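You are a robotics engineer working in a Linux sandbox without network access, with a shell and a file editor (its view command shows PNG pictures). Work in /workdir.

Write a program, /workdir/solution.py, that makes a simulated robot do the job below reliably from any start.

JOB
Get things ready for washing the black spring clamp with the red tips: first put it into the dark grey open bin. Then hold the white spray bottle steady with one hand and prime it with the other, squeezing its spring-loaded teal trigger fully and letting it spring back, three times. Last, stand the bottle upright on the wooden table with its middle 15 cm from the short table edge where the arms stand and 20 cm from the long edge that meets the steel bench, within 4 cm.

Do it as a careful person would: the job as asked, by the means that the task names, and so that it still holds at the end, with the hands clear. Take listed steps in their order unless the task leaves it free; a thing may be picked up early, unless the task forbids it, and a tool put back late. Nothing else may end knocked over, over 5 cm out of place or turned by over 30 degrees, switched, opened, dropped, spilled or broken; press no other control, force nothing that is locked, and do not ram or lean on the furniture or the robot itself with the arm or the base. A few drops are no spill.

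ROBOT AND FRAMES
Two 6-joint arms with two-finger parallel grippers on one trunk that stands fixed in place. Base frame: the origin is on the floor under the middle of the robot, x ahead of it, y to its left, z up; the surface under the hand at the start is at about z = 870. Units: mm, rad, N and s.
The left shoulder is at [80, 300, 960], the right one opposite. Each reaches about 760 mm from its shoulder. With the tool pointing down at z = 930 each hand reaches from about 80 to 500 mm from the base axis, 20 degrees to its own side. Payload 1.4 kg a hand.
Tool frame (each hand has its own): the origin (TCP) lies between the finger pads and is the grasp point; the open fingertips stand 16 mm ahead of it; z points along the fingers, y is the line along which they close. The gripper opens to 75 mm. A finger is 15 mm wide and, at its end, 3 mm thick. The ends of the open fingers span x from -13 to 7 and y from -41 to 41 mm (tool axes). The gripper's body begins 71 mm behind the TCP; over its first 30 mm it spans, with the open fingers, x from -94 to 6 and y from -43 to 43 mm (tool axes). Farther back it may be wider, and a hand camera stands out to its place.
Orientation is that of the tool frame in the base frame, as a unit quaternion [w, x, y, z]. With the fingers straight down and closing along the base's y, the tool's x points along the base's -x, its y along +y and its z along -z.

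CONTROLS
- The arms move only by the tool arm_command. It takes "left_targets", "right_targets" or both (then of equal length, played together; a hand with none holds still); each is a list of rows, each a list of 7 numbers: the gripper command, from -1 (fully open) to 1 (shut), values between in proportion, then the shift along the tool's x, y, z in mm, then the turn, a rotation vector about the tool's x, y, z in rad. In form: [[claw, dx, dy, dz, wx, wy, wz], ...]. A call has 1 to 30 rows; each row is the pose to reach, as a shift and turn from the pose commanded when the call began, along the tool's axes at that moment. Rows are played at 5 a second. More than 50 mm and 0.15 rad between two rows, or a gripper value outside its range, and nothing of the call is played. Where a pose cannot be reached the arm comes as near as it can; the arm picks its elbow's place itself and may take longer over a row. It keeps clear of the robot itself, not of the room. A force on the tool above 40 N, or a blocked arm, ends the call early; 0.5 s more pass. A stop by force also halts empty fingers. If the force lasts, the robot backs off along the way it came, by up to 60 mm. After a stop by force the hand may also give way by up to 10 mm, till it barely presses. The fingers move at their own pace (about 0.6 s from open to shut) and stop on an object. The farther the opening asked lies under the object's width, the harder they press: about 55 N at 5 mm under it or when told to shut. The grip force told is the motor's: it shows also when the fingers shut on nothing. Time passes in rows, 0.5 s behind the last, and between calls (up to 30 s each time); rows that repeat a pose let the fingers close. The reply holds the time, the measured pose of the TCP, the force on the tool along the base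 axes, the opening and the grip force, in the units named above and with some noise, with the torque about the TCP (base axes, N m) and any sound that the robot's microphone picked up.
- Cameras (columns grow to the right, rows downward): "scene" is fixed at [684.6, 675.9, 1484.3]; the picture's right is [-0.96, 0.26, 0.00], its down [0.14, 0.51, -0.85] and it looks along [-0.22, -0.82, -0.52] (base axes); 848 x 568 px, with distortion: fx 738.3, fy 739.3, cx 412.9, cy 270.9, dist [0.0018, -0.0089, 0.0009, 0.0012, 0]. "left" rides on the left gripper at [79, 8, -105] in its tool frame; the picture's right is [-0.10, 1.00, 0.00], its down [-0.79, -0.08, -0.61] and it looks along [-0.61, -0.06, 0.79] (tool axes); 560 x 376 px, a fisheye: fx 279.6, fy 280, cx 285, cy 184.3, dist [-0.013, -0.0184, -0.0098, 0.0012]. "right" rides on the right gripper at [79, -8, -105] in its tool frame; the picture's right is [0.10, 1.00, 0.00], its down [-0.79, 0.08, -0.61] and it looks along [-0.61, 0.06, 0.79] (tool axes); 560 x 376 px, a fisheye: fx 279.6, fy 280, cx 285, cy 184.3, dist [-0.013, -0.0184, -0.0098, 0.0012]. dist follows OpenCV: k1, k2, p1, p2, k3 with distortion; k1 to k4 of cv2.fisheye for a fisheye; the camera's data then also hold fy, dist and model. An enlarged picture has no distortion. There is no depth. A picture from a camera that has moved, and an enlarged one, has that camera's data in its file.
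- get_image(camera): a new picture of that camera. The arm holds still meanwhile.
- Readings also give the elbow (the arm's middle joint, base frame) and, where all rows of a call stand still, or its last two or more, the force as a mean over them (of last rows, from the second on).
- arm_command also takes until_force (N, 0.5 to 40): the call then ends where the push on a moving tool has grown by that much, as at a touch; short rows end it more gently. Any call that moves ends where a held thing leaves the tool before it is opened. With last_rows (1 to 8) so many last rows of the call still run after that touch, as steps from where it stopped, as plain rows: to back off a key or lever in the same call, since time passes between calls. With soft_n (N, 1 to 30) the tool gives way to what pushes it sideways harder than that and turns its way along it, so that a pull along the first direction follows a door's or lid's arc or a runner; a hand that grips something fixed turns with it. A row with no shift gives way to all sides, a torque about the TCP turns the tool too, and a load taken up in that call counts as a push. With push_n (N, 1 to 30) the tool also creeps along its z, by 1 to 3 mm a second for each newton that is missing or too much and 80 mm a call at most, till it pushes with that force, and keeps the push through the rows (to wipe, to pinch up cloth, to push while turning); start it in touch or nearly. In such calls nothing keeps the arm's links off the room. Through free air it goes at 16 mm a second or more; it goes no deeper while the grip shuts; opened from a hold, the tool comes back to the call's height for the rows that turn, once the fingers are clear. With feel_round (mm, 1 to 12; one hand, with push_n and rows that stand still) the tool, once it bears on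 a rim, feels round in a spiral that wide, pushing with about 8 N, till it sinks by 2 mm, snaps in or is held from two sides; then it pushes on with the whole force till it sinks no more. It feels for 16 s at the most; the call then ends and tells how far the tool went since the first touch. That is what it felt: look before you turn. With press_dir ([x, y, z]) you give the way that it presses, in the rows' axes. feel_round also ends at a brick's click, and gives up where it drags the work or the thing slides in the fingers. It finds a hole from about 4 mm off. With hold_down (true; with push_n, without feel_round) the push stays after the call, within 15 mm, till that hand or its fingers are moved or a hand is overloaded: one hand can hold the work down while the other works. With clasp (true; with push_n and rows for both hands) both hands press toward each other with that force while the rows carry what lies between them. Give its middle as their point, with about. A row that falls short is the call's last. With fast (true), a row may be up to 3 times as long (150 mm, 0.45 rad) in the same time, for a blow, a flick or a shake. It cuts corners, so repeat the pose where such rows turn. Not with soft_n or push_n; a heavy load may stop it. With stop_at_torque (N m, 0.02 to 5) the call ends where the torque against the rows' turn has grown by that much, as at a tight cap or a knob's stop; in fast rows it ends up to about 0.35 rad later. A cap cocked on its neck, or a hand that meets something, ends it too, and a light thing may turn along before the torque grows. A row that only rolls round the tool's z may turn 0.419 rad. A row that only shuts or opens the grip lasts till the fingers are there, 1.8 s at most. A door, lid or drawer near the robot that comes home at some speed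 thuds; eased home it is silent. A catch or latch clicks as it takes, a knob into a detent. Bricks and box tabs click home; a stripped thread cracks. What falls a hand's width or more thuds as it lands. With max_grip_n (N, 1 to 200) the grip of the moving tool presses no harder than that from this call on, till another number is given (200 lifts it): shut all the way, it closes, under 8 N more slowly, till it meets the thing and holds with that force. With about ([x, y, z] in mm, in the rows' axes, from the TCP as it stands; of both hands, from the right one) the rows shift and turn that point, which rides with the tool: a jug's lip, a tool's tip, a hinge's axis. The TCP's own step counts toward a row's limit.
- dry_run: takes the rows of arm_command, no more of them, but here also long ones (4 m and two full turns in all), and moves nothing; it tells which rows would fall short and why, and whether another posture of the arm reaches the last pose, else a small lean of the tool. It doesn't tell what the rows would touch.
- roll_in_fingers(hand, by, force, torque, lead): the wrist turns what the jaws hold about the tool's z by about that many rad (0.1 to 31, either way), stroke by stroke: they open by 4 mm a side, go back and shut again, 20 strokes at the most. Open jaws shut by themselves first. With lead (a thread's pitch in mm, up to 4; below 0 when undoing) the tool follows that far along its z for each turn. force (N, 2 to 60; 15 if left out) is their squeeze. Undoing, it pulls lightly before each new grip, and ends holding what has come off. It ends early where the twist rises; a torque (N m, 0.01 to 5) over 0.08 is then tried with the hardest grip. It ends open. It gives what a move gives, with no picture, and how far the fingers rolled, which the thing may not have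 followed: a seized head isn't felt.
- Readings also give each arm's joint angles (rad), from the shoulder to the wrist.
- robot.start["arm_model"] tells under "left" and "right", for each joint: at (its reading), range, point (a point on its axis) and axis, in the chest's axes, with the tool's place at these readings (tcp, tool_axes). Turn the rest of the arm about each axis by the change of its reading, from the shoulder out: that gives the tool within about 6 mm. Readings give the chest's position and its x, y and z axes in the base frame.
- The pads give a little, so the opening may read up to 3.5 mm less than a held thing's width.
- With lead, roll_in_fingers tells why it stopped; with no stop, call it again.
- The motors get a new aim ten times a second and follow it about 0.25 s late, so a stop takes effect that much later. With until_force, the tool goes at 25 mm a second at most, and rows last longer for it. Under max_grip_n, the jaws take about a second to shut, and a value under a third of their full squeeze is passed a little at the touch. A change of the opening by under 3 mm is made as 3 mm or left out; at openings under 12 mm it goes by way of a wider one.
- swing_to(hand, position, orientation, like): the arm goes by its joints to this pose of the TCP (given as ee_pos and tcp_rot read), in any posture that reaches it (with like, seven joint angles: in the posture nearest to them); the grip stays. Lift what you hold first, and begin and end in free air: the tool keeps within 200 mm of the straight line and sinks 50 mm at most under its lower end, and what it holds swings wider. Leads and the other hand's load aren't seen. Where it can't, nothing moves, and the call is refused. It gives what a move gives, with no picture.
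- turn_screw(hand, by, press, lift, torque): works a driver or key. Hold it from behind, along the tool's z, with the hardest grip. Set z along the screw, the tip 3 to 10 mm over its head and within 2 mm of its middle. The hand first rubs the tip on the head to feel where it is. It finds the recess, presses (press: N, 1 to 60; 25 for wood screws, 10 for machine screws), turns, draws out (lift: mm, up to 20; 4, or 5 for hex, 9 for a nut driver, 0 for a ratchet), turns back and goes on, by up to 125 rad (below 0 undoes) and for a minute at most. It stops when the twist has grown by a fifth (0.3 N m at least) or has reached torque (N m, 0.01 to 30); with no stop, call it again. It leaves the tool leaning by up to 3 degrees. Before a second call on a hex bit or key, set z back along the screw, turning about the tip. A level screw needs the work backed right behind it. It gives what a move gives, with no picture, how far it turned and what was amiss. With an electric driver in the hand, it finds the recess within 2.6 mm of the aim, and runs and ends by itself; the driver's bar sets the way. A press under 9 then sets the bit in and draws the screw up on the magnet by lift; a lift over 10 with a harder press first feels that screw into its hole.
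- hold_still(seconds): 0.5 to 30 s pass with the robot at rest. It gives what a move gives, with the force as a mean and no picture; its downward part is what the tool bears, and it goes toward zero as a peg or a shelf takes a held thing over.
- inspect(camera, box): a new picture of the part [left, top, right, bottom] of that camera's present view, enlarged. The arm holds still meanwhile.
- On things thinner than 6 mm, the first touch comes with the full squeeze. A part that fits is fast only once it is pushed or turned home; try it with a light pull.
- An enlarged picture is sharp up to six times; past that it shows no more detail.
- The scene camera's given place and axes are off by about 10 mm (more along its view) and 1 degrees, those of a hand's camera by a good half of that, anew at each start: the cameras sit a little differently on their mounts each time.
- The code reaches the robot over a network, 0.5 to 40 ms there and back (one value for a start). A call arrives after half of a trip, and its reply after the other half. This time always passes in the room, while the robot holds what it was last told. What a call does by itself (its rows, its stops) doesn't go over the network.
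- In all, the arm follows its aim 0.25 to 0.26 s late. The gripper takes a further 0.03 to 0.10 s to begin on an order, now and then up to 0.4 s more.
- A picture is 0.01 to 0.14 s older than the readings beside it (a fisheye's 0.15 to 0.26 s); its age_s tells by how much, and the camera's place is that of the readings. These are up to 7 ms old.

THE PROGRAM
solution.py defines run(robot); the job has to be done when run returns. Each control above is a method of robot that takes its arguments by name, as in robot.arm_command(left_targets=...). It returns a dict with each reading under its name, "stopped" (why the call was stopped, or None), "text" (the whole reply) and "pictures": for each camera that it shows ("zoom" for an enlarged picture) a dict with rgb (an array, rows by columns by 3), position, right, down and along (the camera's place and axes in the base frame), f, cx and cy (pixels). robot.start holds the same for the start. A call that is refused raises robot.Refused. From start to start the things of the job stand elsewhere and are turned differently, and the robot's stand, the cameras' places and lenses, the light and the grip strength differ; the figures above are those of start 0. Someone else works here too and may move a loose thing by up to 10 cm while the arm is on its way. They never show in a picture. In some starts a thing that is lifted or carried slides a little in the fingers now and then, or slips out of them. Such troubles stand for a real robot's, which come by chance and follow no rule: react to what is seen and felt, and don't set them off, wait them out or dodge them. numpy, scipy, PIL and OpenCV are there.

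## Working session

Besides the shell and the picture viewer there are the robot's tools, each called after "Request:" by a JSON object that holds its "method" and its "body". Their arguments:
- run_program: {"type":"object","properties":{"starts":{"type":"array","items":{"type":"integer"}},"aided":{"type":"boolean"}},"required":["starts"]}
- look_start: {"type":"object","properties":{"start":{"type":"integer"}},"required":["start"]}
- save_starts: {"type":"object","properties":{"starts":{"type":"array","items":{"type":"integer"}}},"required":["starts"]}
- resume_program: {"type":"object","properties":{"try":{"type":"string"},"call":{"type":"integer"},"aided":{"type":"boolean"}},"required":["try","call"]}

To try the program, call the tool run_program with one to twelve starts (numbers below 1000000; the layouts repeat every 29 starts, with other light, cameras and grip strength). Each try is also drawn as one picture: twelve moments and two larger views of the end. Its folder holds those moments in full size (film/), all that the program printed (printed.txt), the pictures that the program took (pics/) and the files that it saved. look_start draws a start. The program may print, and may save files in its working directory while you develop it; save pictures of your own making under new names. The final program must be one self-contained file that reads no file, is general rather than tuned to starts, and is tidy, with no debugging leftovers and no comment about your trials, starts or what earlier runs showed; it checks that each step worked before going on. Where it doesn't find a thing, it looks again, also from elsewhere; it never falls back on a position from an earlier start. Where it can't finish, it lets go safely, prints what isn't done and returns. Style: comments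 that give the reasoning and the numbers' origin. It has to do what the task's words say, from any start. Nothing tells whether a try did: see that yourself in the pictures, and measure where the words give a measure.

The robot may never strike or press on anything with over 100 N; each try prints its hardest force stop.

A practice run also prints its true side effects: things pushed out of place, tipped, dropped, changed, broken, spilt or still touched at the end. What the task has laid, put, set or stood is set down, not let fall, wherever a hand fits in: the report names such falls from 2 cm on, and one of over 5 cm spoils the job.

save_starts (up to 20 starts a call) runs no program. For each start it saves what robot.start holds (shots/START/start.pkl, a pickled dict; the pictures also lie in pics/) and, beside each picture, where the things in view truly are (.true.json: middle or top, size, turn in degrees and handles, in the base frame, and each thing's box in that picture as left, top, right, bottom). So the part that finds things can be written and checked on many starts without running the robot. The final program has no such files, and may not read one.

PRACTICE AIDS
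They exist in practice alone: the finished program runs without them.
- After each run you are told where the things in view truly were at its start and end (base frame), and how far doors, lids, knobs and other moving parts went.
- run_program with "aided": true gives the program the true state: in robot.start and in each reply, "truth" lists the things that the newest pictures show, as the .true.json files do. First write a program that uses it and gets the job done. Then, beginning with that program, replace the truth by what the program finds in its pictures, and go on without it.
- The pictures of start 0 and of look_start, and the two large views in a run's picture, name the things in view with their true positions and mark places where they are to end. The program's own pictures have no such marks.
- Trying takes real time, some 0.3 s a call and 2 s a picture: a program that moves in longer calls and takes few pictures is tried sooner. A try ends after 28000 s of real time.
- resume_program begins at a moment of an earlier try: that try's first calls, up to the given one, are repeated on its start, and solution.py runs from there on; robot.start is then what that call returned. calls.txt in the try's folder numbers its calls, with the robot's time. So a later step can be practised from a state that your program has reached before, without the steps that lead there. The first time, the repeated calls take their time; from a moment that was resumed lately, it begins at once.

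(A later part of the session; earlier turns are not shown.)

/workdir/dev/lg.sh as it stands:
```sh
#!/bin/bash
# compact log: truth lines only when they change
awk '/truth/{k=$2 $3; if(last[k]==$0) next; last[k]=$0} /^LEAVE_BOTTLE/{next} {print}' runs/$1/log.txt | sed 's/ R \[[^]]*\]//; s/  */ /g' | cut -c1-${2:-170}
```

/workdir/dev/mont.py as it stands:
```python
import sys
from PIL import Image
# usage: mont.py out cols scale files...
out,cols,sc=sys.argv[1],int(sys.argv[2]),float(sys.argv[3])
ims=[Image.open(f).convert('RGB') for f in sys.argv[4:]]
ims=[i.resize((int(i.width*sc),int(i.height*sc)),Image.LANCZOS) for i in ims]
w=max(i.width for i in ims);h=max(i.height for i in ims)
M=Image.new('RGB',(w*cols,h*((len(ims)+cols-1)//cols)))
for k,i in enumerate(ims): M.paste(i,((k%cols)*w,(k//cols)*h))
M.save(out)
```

```bash
cd /workdir; dev/lg.sh 043_start121 150 | sed -n '/BIN_CLAMP/,/PRIME_BOTTLE/p' | head -90
```

```text
BIN_CLAMP
PICK_CLAMP
 drag 4+18 [686 116 901|-98 3 -140] [627 173 904|-99 2 -156] along 42 askew -117 len 85 drawn 85
 l #10 move 203 [646 119 998|-97 3 -135] miss [-0.6 0.6 -0. ] [0.1 0.4 0.2] F [-2. 2. 0.] w 75.1
 l #11 grip [0.] w 0.0 gf 41.4 shift [ 1.6 -0.5 -1.9] [-0.1 -0.4 0. ]
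 look 4 left clamp bi 90/42 tu 98/213 bl 100/147 cl 96/227 bl 100/41 err [ -4.3 -10.7 12.3] [-0.6 -3.9 -2.9] [702 156 870|165 0 -0]
 drag 4+0 [685 116 901|-97 3 -140] [627 172 904|-99 2 -156] along 42 askew -117 len 85 drawn 84
 l #13 move 66 [689 116 943|-97 2 -137] miss [0.7 1. 5.8] [-0.2 -0.3 0.3] F [ 1. -0. 2.] w 0.0
 look 5 left clamp bi? 0/4 tu 98/161 bl 100/97 cl 96/186 err [ -6.6 -13.6 10.8] [-0.4 -3.8 -3. ] [702 156 870|165 0 -0]
 drag 4+0 [685 116 901|-97 3 -140] [627 172 904|-98 2 -156] along 42 askew -117 len 85 drawn 84
 l #15 move 14 [688 115 928|-96 2 -137] miss [ 0.7 0.3 -1.8] [-0.2 -0.2 0.2] F [-2. 1. 1.] w 0.0
 l #16 move 26 [689 117 902|-96 3 -139] miss [3.1 1.3 3.4] [-0. -0.4 0.3] F [-2. 1. 1.] w 0.0
 look 6 left clamp tu 99/172 bl 100/39 cl 89/75 err [ -6.2 -13.7 8.9] [-0.5 -3.8 -3.1] [702 156 870|166 0 -0]
DRAG_CLAMP
 r #18 hop 82 [626 170 904|-98 2 -156] w 0.0
 l #19 move 39 [630 172 943|-98 1 -153] miss [ 0.6 2.1 -11.6] [0.2 1.2 0.1] F [ 1. -0. -2.] w 0.0
 l #20 move 71 [599 173 1008|-98 1 -151] miss [-1.9 0.4 -1.2] [-0.1 0.4 0.1] F [ 1. 0. -2.] w 0.0
 look 7 left clamp tu 98/247 bl 99/131 bl 100/63 cl 93/211 err [-3.5 -8.4 7. ] [-0.4 -4.5 -3. ] [645 207 870|155 0 -0]
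 NEW clamp [645 207 870|155 0 -0]
 drag 0+14 [650 253 902|-89 1 -144] [701 220 901|-90 2 -141] along -45 askew 82 len 62 drawn 62
 l #22 move 79 [614 252 1006|-88 1 -138] miss [1.1 2. 4.4] [ 0. -0.6 0.4] F [ 5. -1. -0.] w 0.0
 look 8 left clamp tu 98/109 bl 97/67 bl 100/132 cl 92/160 err [-3.1 -9.9 10.8] [ 1.1 -4.8 -3.2] [644 207 870|155 0 -0]
 drag 0+0 [650 253 902|-89 1 -144] [701 220 901|-90 2 -141] along -45 askew 82 len 62 drawn 62
 l #24 move 77 [655 252 940|-89 1 -140] miss [2.4 0.1 2.3] [-0.3 -0.5 0. ] F [-6. -0. -0.] w 0.0
 look 9 left clamp tu 97/140 bl 94/57 bl 100/118 cl 87/180 err [-2.5 -9.6 10.5] [ 0.8 -4.5 -3.2] [644 207 870|155 0 -0]
 drag 0+0 [649 253 902|-89 2 -144] [700 219 901|-90 2 -141] along -45 askew 82 len 62 drawn 62
 l #26 move 9 [653 252 932|-89 2 -141] miss [ 1.3 -0.9 1.2] [ 0.2 -0.4 -0.5] F [-1. 1. 1.] w 0.0
 l #27 move 29 [650 252 902|-89 2 -143] miss [-1.2 0.1 -1.4] [ 0.3 0.1 -0. ] F [-5. -1. 1.] w 0.0
 look 10 left clamp tu 98/151 bl 96/46 bl 100/138 cl 85/145 err [-0.7 -6.1 9. ] [ 0.6 -4.5 -3.1] [644 208 870|154 0 -0]
DRAG_CLAMP
 r #29 hop 60 [701 221 905|-89 2 -141] w 0.0
 l #30 move 48 [702 219 953|-89 1 -136] miss [-1.1 -2. -2.3] [-0. 0. 0.1] F [ 3. 0. -1.] w 0.0
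 l #31 move 64 [662 214 1003|-90 1 -135] miss [ 1.3 -2.8 4.5] [-0.3 -1.2 0. ] F [6. 0. 1.] w 0.0
 look 11 left clamp tu 99/172 bl 98/96 bl 100/112 cl? 2/260 err [-3.7 -8. 11.9] [ 0.5 -4.5 -2.9] [673 189 870|135 -0 -0]
 look 12 scene clamp bo 90/246 tu 98/224 bl 100/93 bl 98/47 cl 93/132 [693 175 870|153 -0 -0]
 NEW clamp [693 175 870|153 -0 -0]
 drag 3+11 [668 139 902|-94 -7 -147] [637 187 903|-93 -5 -156] along 42 askew -118 len 59 drawn 59
 l #34 move 71 [635 149 1001|-95 -7 -143] miss [ 0.4 1.2 -1.8] [ 0.2 0.5 -0.2] F [-6. 1. -2.] w 0.0
 look 13 left clamp bi 93/28 tu 100/228 bl 100/144 cl 94/196 err [-4.4 -8.4 10.6] [-0.3 -4.5 -2.8] [693 175 870|152 -0 -0]
 drag 3+0 [668 139 902|-94 -7 -147] [637 187 903|-93 -5 -156] along 42 askew -118 len 59 drawn 59
 l #36 move 71 [668 139 938|-94 -7 -144] miss [-1.8 0.5 0.5] [0.2 0.1 0.2] F [-6. 1. 0.] w 0.0
 look 14 left clamp bi 89/28 tu 100/249 bl 100/117 cl 90/122 err [-5.2 -9.6 8.9] [ 0. -4.2 -2.6] [693 175 870|152 -0 -0]
 drag 3+0 [668 139 902|-94 -7 -147] [636 187 903|-93 -5 -156] along 42 askew -118 len 59 drawn 59
 l #38 move 5 [672 138 935|-95 -7 -144] miss [ 2. -0.1 5. ] [-0.1 -0.8 0.1] F [-2. -0. 0.] w 0.0
 l #39 move 8 [668 138 928|-95 -7 -145] miss [-1.8 -0.3 -5.6] [-0. 0.7 -0.3] F [1. 0. 0.] w 0.0
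 l #40 move 2 [668 140 928|-95 -7 -145] miss [-2.4 1.6 -4.8] [0.3 1.1 0.1] F [-6. 1. -2.] w 0.0
 l #41 move 4 [670 138 931|-95 -7 -145] miss [ 0.3 -0.4 -1.9] [ 0. 0.1 -0.1] F [ 3. -2. 1.] w 0.0
 l #42 move 21 [669 139 910|-95 -7 -146] miss [-0.4 -0. -1.9] [-0.1 -0.1 0. ] F [-2. 0. 1.] w 0.0
 look 15 left clamp bi? 57/7 tu 100/278 bl 99/95 bl? 0/5 cl 93/59 err [ -5.3 -11.4 7.6] [-0.3 -4.2 -3. ] [693 175 870|152 -0 -0]
DRAG_CLAMP
 r #45 hop 59 [635 185 907|-94 -6 -156] w 0.0
 l #46 move 46 [637 187 954|-94 -6 -151] miss [-0.2 2.7 -4. ] [0.2 0.3 0.5] F [ 3. -0. 0.] w 0.0
 l #47 move 54 [609 195 1000|-94 -5 -152] miss [-1.3 1.5 -8. ] [ 0.5 1.3 -0.1] F [ 2. -0. -1.] w 0.0
 look 16 left clamp tu 97/233 bl 98/139 bl 99/72 cl 92/203 err [ -3.5 -10.1 6.4] [-0.1 -5. -3.4] [664 218 870|143 -0 -0]
 NEW clamp [664 218 870|143 -0 -0]
 pinch 14 [656 215 888|-142 46 -175] (1, -1) [-19. -3. 44.]
 l #49 move 11 [619 191 991|-137 49 -167] miss [-0.1 -0.1 10.2] [-0.5 -0.8 -0.3] F [-4. 2. -1.] w 0.0
 l #50 grip [75] w 75.1 gf 0.0 shift [ 0.1 0.2 -1.8] [ 0.1 -0.1 0.1]
 look 17 left clamp tu 98/231 bl 100/34 bl 100/121 cl 93/155 err [-1.9 -8.9 5.9] [-0.6 -3. -3.1] [664 218 870|143 -0 -0]
 pinch 12 [657 215 887|-143 46 -176] (1, -1) [-19. -3. 44.]
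 l #52 move 82 [660 215 922|-140 48 -172] miss [-0.2 1. -1.3] [0. 0.3 0. ] F [-2. 1. -0.] w 75.1
 look 18 left clamp tu 97/210 bl 80/35 bl 92/85 cl 99/54 err [-1.4 -9.4 4.9] [-0.9 -2.9 -3.8] [665 219 870|143 -0 -0]
 pinch 12 [658 216 887|-142 47 -176] (1, -1) [-18. -3. 43.]
 l #54 move 5 [661 214 916|-139 48 -172] miss [ 0.5 -0.4 0.2] [-0.1 -0. -0. ] F [-2. 1. 1.] w 75.1
 l #55 move 9 [658 214 907|-140 47 -174] miss [-1.7 -0.1 -6.2] [0.1 0.6 0.1] F [ 1. -1. 1.] w 75.1
 l #56 move 4 [660 214 910|-141 48 -174] miss [-0.6 -0. -2.6] [ 0.3 0.6 -0.2] F [-3. 1. -1.] w 75.1
 l #57 move 3 [660 214 913|-140 48 -174] miss [-0.3 0.4 0.1] [0.2 0.2 0.1] F [-0. 0. -1.] w 75.1
 l #58 move 18 [658 215 895|-141 47 -175] miss [-1. 0. -5.4] [ 0. 0.2 -0. ] F [-2. 0. 1.] w 75.1
 look 19 left clamp tu 97/138 bl 90/31 bl? 100/8 cl 98/38 err [-2.1 -6.7 1.5] [-1.2 -3.6 -3.3] [658 219 870|145 -0 -0]
PINCH_CLAMP
 l #61 grip [ 0. 40.] w 49.7 gf 32.0 shift [-0.4 1.1 -1.2] [ 0.4 -0.1 0.1]
 l #62 move 62 [659 216 946|-135 50 -168] miss [-3.3 -0.4 -8.3] [-0.3 1.3 0. ] F [ 5. -1. -0.] w 49.5
LAY_CLAMP
 load 20 0.71 [-7.4 9.5 1.8] [4.7 0.9 0.9] w 49.5 [653 225 934|145 2 -5]
 release 2 fall 57 [605 -53 940|149 71 -170] [-6. 3. 31.] [-10. 19. -4.]
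 l #65 move 239 [522 17 988|148 73 -170] miss [-1. -3.2 -1.8] [-0. -0.2 -0.4] F [-2. 1. -0.] w 49.5
 load 21 0.66 [-1.6 0.3 -3.3] [ 3.1 4.1 -1.7] w 49.5 [532 23 976|68 4 -23]
 look 22 left bin bo 52/139 bi 96/297 tu 98/88 err [-8.8 -9.8 14.2] [-0.4 -4.7 -2.4] [609 -41 870|152 -0 -0]
 release 8 fall 29 [598 -55 916|149 50 -163] [ 1. 7. 26.] [-22. 37. -14.]
 l #68 move 20 [532 34 994|147 56 -164] miss [ 0.7 0.3 -3. ] [0.1 0.1 0.1] F [-6. 1. -1.] w 49.5
 load 23 0.55 [-3. -2. -0.1] [-0.3 0. -4.3] w 49.5 [536 39 980|58 5 -5]
 look 24 left bin bo 56/135 bi 94/318 tu 97/97 err [ -5.3 -12.3 11.8] [-0.6 -4.6 -2.8] [611 -47 870|148 -0 -0]
 release 9 fall 27 [602 -59 914|148 51 -163] [ 1. 8. 24.] [-22. 37. -14.]
 l #71 move 72 [578 -26 994|148 56 -163] miss [-0.4 1.5 -0.5] [-0.2 0.1 0.1] F [-6. 4. -2.] w 49.5
 load 25 0.54 [-1.3 -0.1 -0.1] [ 0.2 -0.4 -1.8] w 49.5 [581 -21 979|56 5 -6]
 look 26 left bin bo 57/93 bi 99/185 err [ -4.6 -11.1 10.1] [-0.8 -4.6 -2.8] [611 -43 870|150 -0 -0]
 release 10 fall 22 [604 -55 909|150 50 -165] [ 1. 7. 20.] [-17. 38. -12.]
 l #74 move 40 [604 -56 995|150 58 -165] miss [-1.4 1. -0.6] [0.1 0.4 0.2] F [-5. 3. -2.] w 49.5
 l #75 move 5 [607 -60 997|150 59 -165] miss [ 2. -2. -0.] [-0.4 -0.3 -0.1] F [-1. 2. -0.] w 49.5
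 l #76 move 3 [606 -58 997|149 58 -166] miss [ 0.2 -0.8 -0.3] [ 0.3 -0.1 0.1] F [ 6. -3. 0.] w 49.5
```

```bash
cd /workdir; dev/lg.sh 043_start119 170 | sed -n '/STAND_BOTTLE/,$p'; cat runs/043_start119/printed.txt | head -20; ls runs/043_start119
```

```text
STAND_BOTTLE
 l #82 move 403 [409 302 1031|180 15 180] miss [-1.2 2.5 0.5] [ 0.4 0.1 -0.2] F [-2. 1. -0.] w 75.1
 last 0 [599 -178 870|-179 0 0] 0
CARRY_BOTTLE
 r #83 hop 67 [591 -171 1121|-174 66 180] w 23.9
 STOPPED stopped in row 1 (right hand): the force on the tool passed its limit at 40 N (the readings are from after the stop); the commanded pose is now the measured one
>>> Trouble: stopped in row 1 (right hand): the force on the tool passed its limit at 40 N (the readings are from after the stop); the commanded pose is now the measured 
RECOVER
 r #85 grip [75.] w 74.7 gf 0.1 shift [0.2 0.4 0.4] [ 0.1 -0.3 0.1]
 r #86 move 92 [510 -178 1157|-174 67 179] miss [-0.8 0.7 2.2] [ 0.3 -0.6 0.2] F [4. 1. 3.] w 74.7
 look 25 scene None bi 98/54 tu 97/140 bl 100/69 bl 100/72 bo 78/80 
 NEW bottle [589 -161 870|-175 -0 -0]
 l #88 move 5 [411 298 1031|180 16 -180] miss [ 1. -1.8 0.6] [-0.2 -0.5 -0.2] F [-1. 2. -1.] w 75.1
 r #89 move 197 [409 -301 1028|-179 15 -180] miss [-0.7 -0.8 -2.1] [-0.3 0.8 0.4] F [-4. 0. -2.] w 74.7
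 look 26 scene None bi 98/288 tu 99/141 bl 100/69 bl 100/72 bo? 6/47 
STAND_BOTTLE
 l #91 move 2 [411 300 1031|-180 16 180] miss [0.8 0.5 0.6] [ 0.1 -0.4 0.1] F [2. 0. 2.] w 75.1
 look 27 scene bottle bi 97/290 tu 99/140 bl 99/69 bl 100/72 bo? 96/23 [579 -170 870|-174 0 -0]
 NEW bottle [579 -170 870|-174 0 -0]
 r #93 move 117 [348 -250 1116|-175 32 -180] miss [-1.8 -0.7 0.8] [ 0. 0.4 -0.3] F [3. 0. 2.] w 74.7
 look 28 right bottle bi 98/188 tu 95/79 bl 95/45 bl 87/43 bo 82/292 err [-2. 8.7 -7.2] [-1.4 2.1 3.1] [577 -170 870|-175 0 -0]
 r #95 move 135 [414 -300 1028|-180 16 -180] miss [ 3.5 -0.4 -1.9] [-0.2 -0.2 0.3] F [-4. 0. -2.] w 74.7
 head 0 [571 -171 1122|-175 61 180] [0. 0.5 0. ]
 r #96 move 195 [493 -177 1160|-176 61 180] miss [ 0.4 0.6 -5.5] [-0. 0.6 -0.4] F [-1. -1. -1.] w 74.7
 look 29 right bottle bi 88/80 tu 93/108 bl 97/36 bo 84/232 err [ 7.9 7.4 -10.6] [-3.2 1.9 3.2] [580 -173 870|-174 0 -0]
 head 0 [573 -174 1122|-174 61 180] [0. 0.5 0. ]
 r #98 move 42 [539 -178 1139|-174 61 -180] miss [ 0.2 -0.4 -2.5] [-0.1 0.5 0.1] F [-4. -0. -3.] w 74.7
 look 30 right bottle bi 44/73 tu 92/117 bl 97/32 bo 88/214 err [ 11.2 8.1 -11.2] [-3.1 2.1 3.7] [583 -175 870|-174 0 -0]
 head 0 [576 -176 1122|-174 61 180] [0. 0.5 0. ]
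 r #100 move 37 [575 -177 1122|-174 61 179] miss [-0.6 -0.7 -0. ] [ 0.2 0.4 -0. ] F [-4. 0. -3.] w 74.7
 look 31 right bottle bi 47/36 tu 93/122 bl? 83/23 bo 86/219 err [ 12.1 9.5 -11. ] [-3. 2.2 3.7] [583 -175 870|-174 0 -0]
 r #102 grip [ 0 10] w 23.9 gf 11.8 shift [3.1 0.1 3.3] [-0.2 -0.9 -0.1]
 r #103 grip [ 0 200] w 23.8 gf 59.5 shift [ 0. 0.1 -0.1] [-0.1 0.1 0.1]
 last 0 [599 -178 870|-179 0 0] 0
CARRY_BOTTLE
 r #104 hop 14 [592 -169 1127|-179 61 -180] w 23.8
 r #105 grip [75.] w 74.9 gf 0.1 shift [3.9 0.2 1.4] [ 0.2 -0.9 -0.3]
 r #106 move 92 [517 -169 1174|-180 62 180] miss [-0.1 -0.5 3.8] [ 0.1 -0.5 -0.2] F [3. 0. 2.] w 74.9
 look 32 right bottle bi 89/27 tu 91/101 bo 84/192 err [ 5.3 10.8 -12.2] [-3. 2.5 2.5] [580 -169 870|180 0 -0]
 NEW bottle [580 -169 870|180 0 -0]
 r #108 move 215 [409 -300 1028|-180 15 -180] miss [-1.1 0.5 -1.7] [-0.2 0.5 0.2] F [1. 0. 2.] w 74.9
 look 33 scene bottle bi 98/290 tu 99/138 bl 100/69 bl 100/72 bo 100/34 [585 -167 870|-180 0 -0]
>>> Done: the clamp is in the bin, and the bottle is primed and stands in its place.
cpu 56
Trouble: stopped in row 1 (right hand): the force on the tool passed its limit at 40 N (the readings are from after the stop); the commanded pose is now the measured one.
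Done: the clamp is in the bin, and the bottle is primed and stands in its place.
calls.txt
film
film.png
joints.txt
log.txt
ov01.jpg
ov02.jpg
ov03.jpg
ov04.jpg
ov05.jpg
ov06.jpg
ov07.jpg
ov08.jpg
ov09.jpg
ov10.jpg
ov11.jpg
ov12.jpg
ov13.jpg
ov14.jpg
ov15.jpg
ov16.jpg
ov17.jpg
ov18.jpg
ov19.jpg
ov20.jpg
ov21.jpg
ov22.jpg
ov23.jpg
ov24.jpg
ov25.jpg
ov26.jpg
ov27.jpg
ov28.jpg
ov29.jpg
ov30.jpg
ov31.jpg
ov32.jpg
ov33.jpg
pics
printed.txt
solution.py
```

```bash
cd /workdir; dev/lg.sh 043_start121 150 | sed -n '/BIN_CLAMP/,/PRIME_BOTTLE/p' | tail -n +91 | head -50; echo ------; dev/lg.sh 043_start124 150 | sed -n '/LAY_CLAMP/,/PRIME_BOTTLE/p' | head -75; echo; sed -n 78,88p runs/043_start119/calls.txt | cut -c1-200
```

```text
 l #77 move 51 [615 -63 947|149 56 -166] miss [10.2 -5.5 25.7] [-2.2 -4.2 -0.2] F [-3. 2. 3.] w 49.0
 look 27 left bin bo 56/45 bi 90/80 err [-10.9 -16.5 17.9] [-6.8 -3.1 -6.4] [612 -44 870|150 -0 -0]
>>> Trouble: the clamp has come down on the bin's rim.
RECOVER
 l #79 grip [ 0. 40.] w 49.0 gf 29.2 shift [ 0. 0. -0.2] [0. 0. 0.]
 l #81 move 33 [599 -62 984|153 57 -156] miss [-10. 5.5 -15.9] [ 1.9 3.3 -0. ] F [ 4. -2. -1.] w 49.0
 look 28 scene None bo 86/217 bi 100/250 tu 98/225 bl 94/141 bl 100/51 
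 l #84 move 419 [408 300 1030|-180 15 180] miss [-2.3 0.3 -0.2] [0.1 0.4 0.1] F [ 4. -0. 2.] w 49.0
 r #85 move 2 [411 -301 1028|-180 15 180] miss [ 0.6 -0.5 -1.9] [0.2 0.2 0.1] F [-4. -1. -2.] w 0.0
 look 29 scene None bo 91/330 tu 97/226 bl 95/141 bl 98/52 bi 99/321 
 NEW bin [598 -22 870|156 -0 -0]
BIN_CLAMP
LAY_CLAMP
 load 30 0.45 [0. 0. 0.] [0. 0. 0.] w 49.0 [398 308 1021|96 -11 34]
 release 2 fall 59 [595 -37 946|155 72 -169] [-3. 8. 36.] [-6. 17. -3.]
 l #89 move 295 [506 27 995|156 75 -167] miss [ 0.9 -2.4 -1.7] [-0.1 -0.3 -0.4] F [-2. 0. 0.] w 49.0
 load 31 0.45 [0. 0. 0.] [0. 0. 0.] w 49.0 [512 31 981|67 3 -25]
 look 32 scene None bo 91/330 tu 98/226 bl 95/141 bl 98/52 bi 98/311 
 look 33 left bin bo? 0/24 tu 96/164 bi 80/323 err [ -3.3 -12.7 14.5] [-0.6 -4.4 -1.8] [598 -22 870|156 -0 -0]
 release 3 fall 58 [594 -36 945|151 73 -172] [-3. 8. 35.] [-6. 17. -2.]
 l #93 move 70 [562 -11 1014|152 76 -171] miss [ 1.3 0.7 -1. ] [-0.1 0.6 0.1] F [-3. 2. -1.] w 49.0
 load 34 0.45 [0. 0. 0.] [0. 0. 0.] w 49.0 [568 -7 1000|67 2 -26]
 look 35 left bin bo 42/125 tu 84/25 bi 99/206 err [ -6.8 -14.2 15.4] [-0.2 -4.5 -2.2] [600 -24 870|155 -0 -0]
 release 4 fall 57 [596 -39 943|152 73 -171] [-3. 9. 33.] [-6. 17. -3.]
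 l #96 move 46 [594 -39 1028|155 81 -168] miss [ 0.5 -0.1 -0.5] [-0.2 0. 0.2] F [-5. 3. -1.] w 49.0
 l #97 move 80 [598 -41 948|153 74 -171] miss [ 1.1 -1.6 2.8] [-0.3 -0.4 0. ] F [-3. 2. 0.] w 49.0
 look 36 left bin bi 72/81 err [ -4. -12.2 13.4] [-1.8 -3. -1.5] [601 -23 870|155 -0 -0]
LET_GO
 l #100 grip [61.] w 61.0 gf 0.0 shift [ 0.8 -0.1 1.1] [-0.2 -0.3 -0.1]
 l #101 move 107 [596 -37 1052|179 83 -145] miss [-0.1 -0.4 -3. ] [-0.2 0.2 0.1] F [ 0. -0. -2.] w 61.0
CLAMP_IS_IN_BIN
 look 37 scene None bo 89/285 tu 98/226 bl 94/141 bl 100/51 bi 98/290 
 red False
 l #103 grip [0] w 0.0 gf 41.3 shift [0. 0. 0.5] [ 0. -0.1 -0.1]
 l #104 move 27 [590 -43 1026|47 -1 134] miss [ 1.4 0.5 -3.1] [0.3 0.2 0.1] F [-0. 0. -0.] w 0.0
 look 38 left bin bo 83/451 bi 97/299 err [ -4.6 -15.4 12.1] [-1.8 -3.5 -2.9] [599 -22 870|155 -0 -0]
 red True
PRIME_BOTTLE
------
LAY_CLAMP
 load 7 0.81 [ 0.5 -1.9 1.1] [-0.8 0.6 -7.8] w 48.6 [724 221 941|72 0 -5]
 release 2 fall 26 [523 16 917|90 28 176] [1. 9. 2.] [-50. 62. 7.]
 l #20 move 247 [500 126 1025|84 30 165] miss [-2.2 -0.1 -0.7] [ 0.1 0.3 -0.4] F [-3. 2. -2.] w 48.6
 load 8 0.89 [-1.2 -0.4 -0.6] [-0. -0. -1.7] w 48.6 [502 123 1008|6 -15 17]
 look 9 left bin bo 72/112 bi 99/331 err [ 0.1 6.5 -4.3] [0.1 2.1 0.2] [532 12 870|97 0 -0]
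 release 2 fall 26 [523 18 917|92 28 177] [1. 9. 3.] [-50. 62. 6.]
 l #23 move 82 [517 57 989|90 30 172] miss [ 0.1 -0.3 2.3] [-0. -0.5 0.1] F [-5. 3. -3.] w 48.6
 load 10 0.68 [10. -0.6 5.1] [-4.5 -6.1 8.6] w 48.6 [528 54 977|18 -15 13]
 look 11 left bin bo 82/149 bi 96/313 err [ 0.4 8.6 -5.8] [0.6 2.1 0. ] [531 13 870|97 0 -0]
 release 2 fall 38 [523 3 928|-135 12 -165] [-1. 9. 3.] [ 23. 71. -52.]
 l #27 move 75 [492 10 1036|-133 14 -155] miss [ 2.5 -0.9 -1.1] [-0.1 -0.3 0.3] F [ 1. -1. 2.] w 48.6
 load 12 0.82 [ 2.9 -6.6 2.3] [ 0.2 -0.9 -10.4] w 48.6 [493 5 1022|132 13 33]
 look 13 left bin bo 72/361 bi 100/267 tu 45/144 bl 100/48 bl? 13/15 err [ 6.9 -1.2 -5.3] [2. 3.7 2.6] [535 7 870|100 0 0]
 release 1 fall 38 [524 0 928|-129 9 -168] [-3. 10. 2.] [ 31. 75. -51.]
 l #30 move 17 [490 5 1023|-127 10 -160] miss [ 0.9 0.3 -2.3] [-0. 0.2 0.2] F [-2. 1. -1.] w 48.6
 load 14 0.79 [-3.6 8.2 0.2] [6. 1.6 8.1] w 48.6 [487 9 1009|147 3 33]
 look 15 left bin bo 76/315 bi 100/335 tu 52/67 bl? 0/14 bl? 67/23 err [ 0.9 -2.7 -4.6] [1.6 4. 2.6] [531 6 870|100 0 0]
 release 1 fall 35 [523 -9 923|-129 11 -167] [-5. 10. 2.] [ 31. 73. -50.]
 l #33 move 45 [526 -7 1010|-127 13 -157] miss [3.3 0.6 4.4] [-0.3 -1.1 -0.2] F [ 1. -0. 0.] w 48.6
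 l #34 move 10 [522 -8 1002|-128 11 -159] miss [-0.7 -0.7 -8.8] [0.3 1.2 0. ] F [ 3. -3. 1.] w 48.6
 l #35 move 11 [523 -7 1013|-128 12 -158] miss [0.1 0.7 2.5] [ 0.2 -0.1 -0. ] F [ 1. -1. 1.] w 48.6
 l #36 move 76 [524 -9 939|-129 11 -166] miss [-0.1 -0.2 0.7] [-0.1 -0.2 -0.2] F [-6. 4. -0.] w 48.6
 look 16 left bin bo 77/197 bi 99/279 err [-2. 1.7 -7.9] [1.9 2.7 2.4] [530 8 870|100 0 0]
>>> Trouble: the clamp has come down on the bin's rim.
RECOVER
 l #38 grip [ 0. 40.] w 48.6 gf 36.1 shift [0.1 0. 0. ] [0. 0. 0.]
 l #39 move 66 [521 -2 999|-128 13 -158] miss [-0.2 0.7 0.1] [0.2 0. 0. ] F [ 6. -5. 2.] w 48.6
 look 17 scene None bo 91/342 bi 71/275 bl 100/97 bl 99/99 tu 85/220 
 NEW tub [852 194 870|165 -0 0]
 l #42 move 327 [407 301 1030|-180 15 180] miss [-2.5 0.6 0.1] [0.1 0.6 0.3] F [ 4. -1. 2.] w 48.6
 r #43 move 2 [411 -300 1032|-180 16 -180] miss [1.3 0.5 1.7] [-0.2 -0.6 -0. ] F [ 1. -2. 1.] w 0.0
 look 18 scene None bo 91/342 bi 77/343 bl 100/102 bl 100/99 tu 86/218 
BIN_CLAMP
LAY_CLAMP
 load 19 0.81 [-5.1 -1.8 -3.6] [-1.1 5.9 -2.5] w 48.6 [404 308 1015|95 -15 33]
 release 1 fall 44 [524 -3 935|-115 11 -163] [-8. 11. 8.] [ 39. 70. -56.]
 l #47 move 320 [492 -4 1046|-114 10 -154] miss [ 2.4 -2.3 2.7] [-0.5 -0.6 -0. ] F [1. 0. 1.] w 48.6
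 load 20 0.8 [ 4.5 -2.2 3. ] [-0.6 -5.9 -2.6] w 48.6 [495 -9 1032|152 16 37]
 look 21 left bin bo 82/349 bi 98/295 bl 98/46 tu 99/69 err [ 1.4 4.7 -8.1] [1.6 2.7 0.1] [532 10 870|98 0 0]
 release 3 fall 41 [520 2 930|-119 9 -166] [-6. 11. 3.] [ 35. 74. -57.]
 l #50 move 29 [488 3 1020|-118 8 -160] miss [-0.2 0.6 1.3] [-0.2 0.2 -0.1] F [ 3. -2. 2.] w 48.6
 load 22 0.79 [-2.7 8.9 1.2] [ 5.5 -1.9 10.6] w 48.6 [486 6 1007|159 10 33]
 look 23 left bin bo 88/273 bi 98/345 bl 100/28 bl 96/27 tu? 88/8 err [-1.4 4.5 -7.5] [ 1.5 2.4 -0.2] [531 10 870|97 0 0]
 release 4 fall 34 [522 -7 920|-125 10 -165] [-6. 11. 2.] [ 29. 72. -56.]
 l #53 move 41 [524 -7 1006|-123 10 -155] miss [ 2.1 -0.3 1.8] [-0.5 -0.5 -0.4] F [ 0. -1. 0.] w 48.6
 l #54 move 72 [527 -10 935|-124 10 -162] miss [ 2. -2.5 15.5] [-1.4 -1.8 0. ] F [ 0. -0. 3.] w 48.3
 look 24 left bin bo 76/183 bi 99/280 err [-1.9 4.8 -8.2] [ 1.5 2.2 -0.1] [531 10 870|98 0 0]
>>> Trouble: the clamp has come down on the bin's rim.
RECOVER
 l #56 grip [ 0. 40.] w 48.3 gf 36.0 shift [ 0. -0.1 -0.1] [ 0. 0. -0.2]
 l #57 move 70 [523 -6 1003|-123 10 -155] miss [-2.8 2.9 3.8] [0.2 0.2 0.1] F [ 2. -2. -0.] w 48.3
 look 25 scene None bo 93/345 bi 71/277 bl 100/101 bl 100/98 tu 87/218 
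 l #60 move 328 [407 300 1030|180 15 180] miss [-2.6 0.1 -0.4] [0.4 0.6 0.1] F [ 4. -1. 2.] w 48.3
 r #61 move 6 [408 -299 1026|-180 15 180] miss [-2.1 0.7 -3.7] [0.2 1. 0.2] F [-3. 0. -1.] w 0.0
 look 26 scene None bo 90/345 bi 76/344 bl 99/102 bl 100/98 tu 86/217 
BIN_CLAMP
LAY_CLAMP
 load 27 0.88 [-3.4 -7.9 -8. ] [-5.5 4.2 -5.7] w 48.3 [407 300 1011|95 -5 28]
 release 2 fall 61 [517 20 953|96 12 160] [ 8. 9. 24.] [ 7. 67. 57.]
 l #65 move 273 [482 38 1029|95 16 156] miss [ 0.4 -0.2 -2.8] [0.1 0.2 0.2] F [-4. 4. -4.] w 48.3
 load 28 0.82 [ 0.3 -0.2 -0.1] [-0.1 0.4 -0.1] w 48.3 [489 39 1012|17 -27 23]
 look 29 left bin bo 88/150 bi 95/372 tu? 22/9 err [ 1.1 5.8 -8.4] [0.7 1.9 0.1] [531 10 870|98 0 0]
 release 3 fall 57 [516 19 949|103 12 161] [ 8. 10. 20.] [14. 68. 57.]
 l #68 move 15 [483 31 1017|103 15 158] miss [-0.3 0.5 -2.2] [0.2 0.2 0.2] F [-4. 5. -4.] w 48.3
 load 30 0.79 [-0.5 -0.1 -0. ] [-0.4 0.8 -0.3] w 48.3 [489 33 999|24 -24 25]
 look 31 left bin bo 84/113 bi 98/480 tu 97/69 err [ 2. 5.1 -8.1] [1. 1.6 0.1] [532 9 870|98 0 0]
 release 3 fall 57 [517 18 949|103 12 161] [ 8. 11. 20.] [14. 68. 57.]
 l #71 move 34 [513 22 1032|101 19 155] miss [ 0.7 0.4 -0.8] [ 0.2 0.3 -0.1] F [-5. 4. -4.] w 48.3
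 l #72 move 9 [513 22 1023|102 18 156] miss [-0.5 -0.2 -2.1] [0. 0.2 0.2] F [ 1. -2. 1.] w 48.3
 l #73 move 80 [516 19 944|103 12 161] miss [-0.5 0.2 -3.4] [-0. 0.3 0. ] F [-5. 4. -3.] w 48.3
 look 32 left bin bo 75/173 bi 97/353 err [ 1.2 5.8 -8.9] [ 0.6 1.5 -0.4] [533 10 870|97 0 0]
LET_GO
 l #75 grip [60.] w 60.4 gf 0.1 shift [ 0. -0.1 0.2] [ 0.1 -0.1 0. ]
 l #76 move 114 [509 25 1056|100 22 152] miss [ 2. -0.1 5.1] [-0.4 -0.8 0. ] F [ 6. -4. 3.] w 60.4

78 192.9 s arm_command
79 194.1 s arm_command
80 199.6 s arm_command
81 206.4 s arm_command
82 208.9 s arm_command
83 216.1 s arm_command
84 217.1 s arm_command
85 218.2 s arm_command
86 221.7 s arm_command
87 221.7 s get_image
88 225.3 s arm_command
```

```bash
cd /workdir; dev/lg.sh 043_start119 170 | sed -n '/PRIME_BOTTLE/,/STAND_BOTTLE/p' | tail -42
```

```text
 r #50 hop 35 [643 -124 1112|-138 67 177] w 23.8
 r #51 grip [75.] w 74.7 gf 0.1 shift [2.8 1. 5.1] [ 0.1 -1.6 0.4]
 r #52 move 91 [587 -182 1152|-135 68 179] miss [-1. 0.4 0.9] [ 0.1 -0.2 0.1] F [ 5. -0. 2.] w 74.7
 look 18 right bottle bi 92/50 tu 94/69 bl 98/55 bl? 68/19 bo 86/193 err [ 9.8 5.6 -9.7] [-1.2 1.4 2.7] [647 -129 870|-134 -0 -0]
 NEW bottle [647 -129 870|-134 -0 -0]
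 head 2 [642 -134 1121|-134 68 180] [0. 0.39 0. ]
 r #54 move 6 [585 -193 1154|-134 67 -180] miss [ 0. 0.8 -2. ] [-0.2 0.1 -0.2] F [-10. -1. -7.] w 74.7
 look 19 right bottle bi 72/68 tu 96/114 bl 95/56 bl? 58/19 bo 85/218 err [ 9.7 2.4 -8.9] [-1. 1.4 2.6] [648 -129 870|-134 -0 -0]
 head 2 [643 -134 1121|-135 68 180] [-0. 0.39 0. ]
 r #56 move 51 [618 -161 1135|-135 68 180] miss [ 0.2 -0.8 -1.1] [ 0. 0.1 -0.3] F [-7. -1. -2.] w 74.7
 look 20 right bottle bi 66/71 tu 98/121 bl 98/55 bl? 67/18 bo 88/221 err [ 12.8 2.5 -10. ] [-1.4 1.6 2.9] [650 -131 870|-133 -0 -0]
 head 2 [645 -135 1121|-133 68 180] [-0. 0.39 0. ]
 r #58 move 38 [645 -135 1120|-135 67 179] miss [-0.2 -0.1 -1.1] [ 0.1 0.5 -0.3] F [-8. -1. -4.] w 74.7
 look 21 right bottle bi 62/69 tu 96/129 bl 100/56 bl? 61/18 bo 89/210 err [ 14.5 2.6 -10.2] [-1.6 1.6 3.2] [652 -131 870|-133 -0 -0]
 r #60 grip [ 0 10] w 23.9 gf 12.3 shift [ 1.2 0.7 -2.3] [-0.2 0.1 -0.4]
 r #61 grip [ 0 200] w 23.9 gf 58.9 shift [0. 0.1 0.1] [0. 0. 0.1]
 squeeze 0 [638 -138 1068|-43 78 -0] [-0.21]
 l #63 move 382 [548 -60 1045|-45 78 -2] miss [-3.1 -1.8 1.6] [-0.5 0. -0.6] F [ 0. -0. 1.] w 0.0
 l #64 grip [75.] w 75.1 gf 0.1 shift [ 0.3 0.1 -1.3] [0.2 0.1 0. ]
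 look 22 left bottle bo 69/206 err [6.5 3.8 4. ] [ 1.3 -1.1 2.1] [650 -129 870|-135 -0 -0]
 squeeze 0 [635 -136 1068|-45 78 -0] [-0.21]
 l #66 move 47 [593 -94 1055|-45 78 -1] miss [ 0. 0.4 -0.8] [-0. 0.1 0.2] F [-5. 2. 3.] w 75.1
 look 23 left bottle bo 78/161 err [5.6 1.5 4.8] [ 0.9 -1. 0.5] [650 -129 870|-139 -0 -0]
 squeeze 0 [634 -134 1068|-49 78 -0] [-0.21]
 l #68 move 27 [614 -111 1063|-49 78 -1] miss [-0.5 1.1 0.7] [-0. 0.1 0.1] F [-6. 3. -1.] w 75.1
 look 24 left bottle bo 74/149 err [ 5.4 -0.3 3.4] [ 1.2 -1. -0. ] [650 -130 870|-139 -0 -0]
 squeeze 0 [634 -135 1068|-49 78 -0] [-0.21]
 l #70 move 30 [634 -135 1068|-49 78 -1] miss [-0.8 0.6 0.2] [-0.1 0.1 0.1] F [-7. 6. 0.] w 75.1
 TEXT heard: click {'heard': 'click'}
 l #71 grip [ 0 45] w 42.8 gf 40.2 shift [ 4. 2.7 -4.7] [ 2.2 -1.4 0.8]
 l #72 grip [75.] w 74.9 gf 0.2 shift [-5.6 -6.4 0. ] [-1.1 1.3 -1.2]
 l #73 move 6 [635 -137 1068|-48 78 -0] miss [ 0.4 -0.2 0.4] [0. 0.2 0.2] F [-2. 1. 0.] w 74.9
 TEXT heard: click {'heard': 'click'}
 l #74 grip [ 0 45] w 48.2 gf 40.1 shift [3.1 3.8 0.5] [ 0.8 -1.2 0.9]
 l #75 grip [75.] w 75.1 gf 0.0 shift [-4. -4.7 0.4] [-0.7 0.6 -1. ]
 l #76 move 2 [634 -135 1069|-48 78 1] miss [0. 0. 0.5] [ 0.1 -0.3 0. ] F [ 1. -0. 0.] w 75.1
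 TEXT heard: click {'heard': 'click'}
 l #77 grip [ 0 45] w 43.2 gf 36.1 shift [ 3.3 3.8 -4.2] [ 1.7 -0.7 0.5]
 l #78 grip [75.] w 75.1 gf 0.0 shift [-4.8 -5.6 -0.5] [-1.1 1.3 -1.4]
 l #79 grip [75.] w 75.1 gf 0.1 shift [0.1 0.1 0. ] [0. 0. 0.]
 l #80 move 89 [577 -70 1045|-49 79 1] miss [ 0.8 -0.6 -0.5] [ 0.1 0. -0.2] F [ 5. -4. -2.] w 75.1
STAND_BOTTLE
```

```bash
cd /workdir; python3 dev/mont.py /tmp/m.png 3 0.6 runs/043_start121/ov{20,21,25}.jpg runs/043_start124/ov{08,10,12,14,22,27}.jpg
```

```text
(no output)
```

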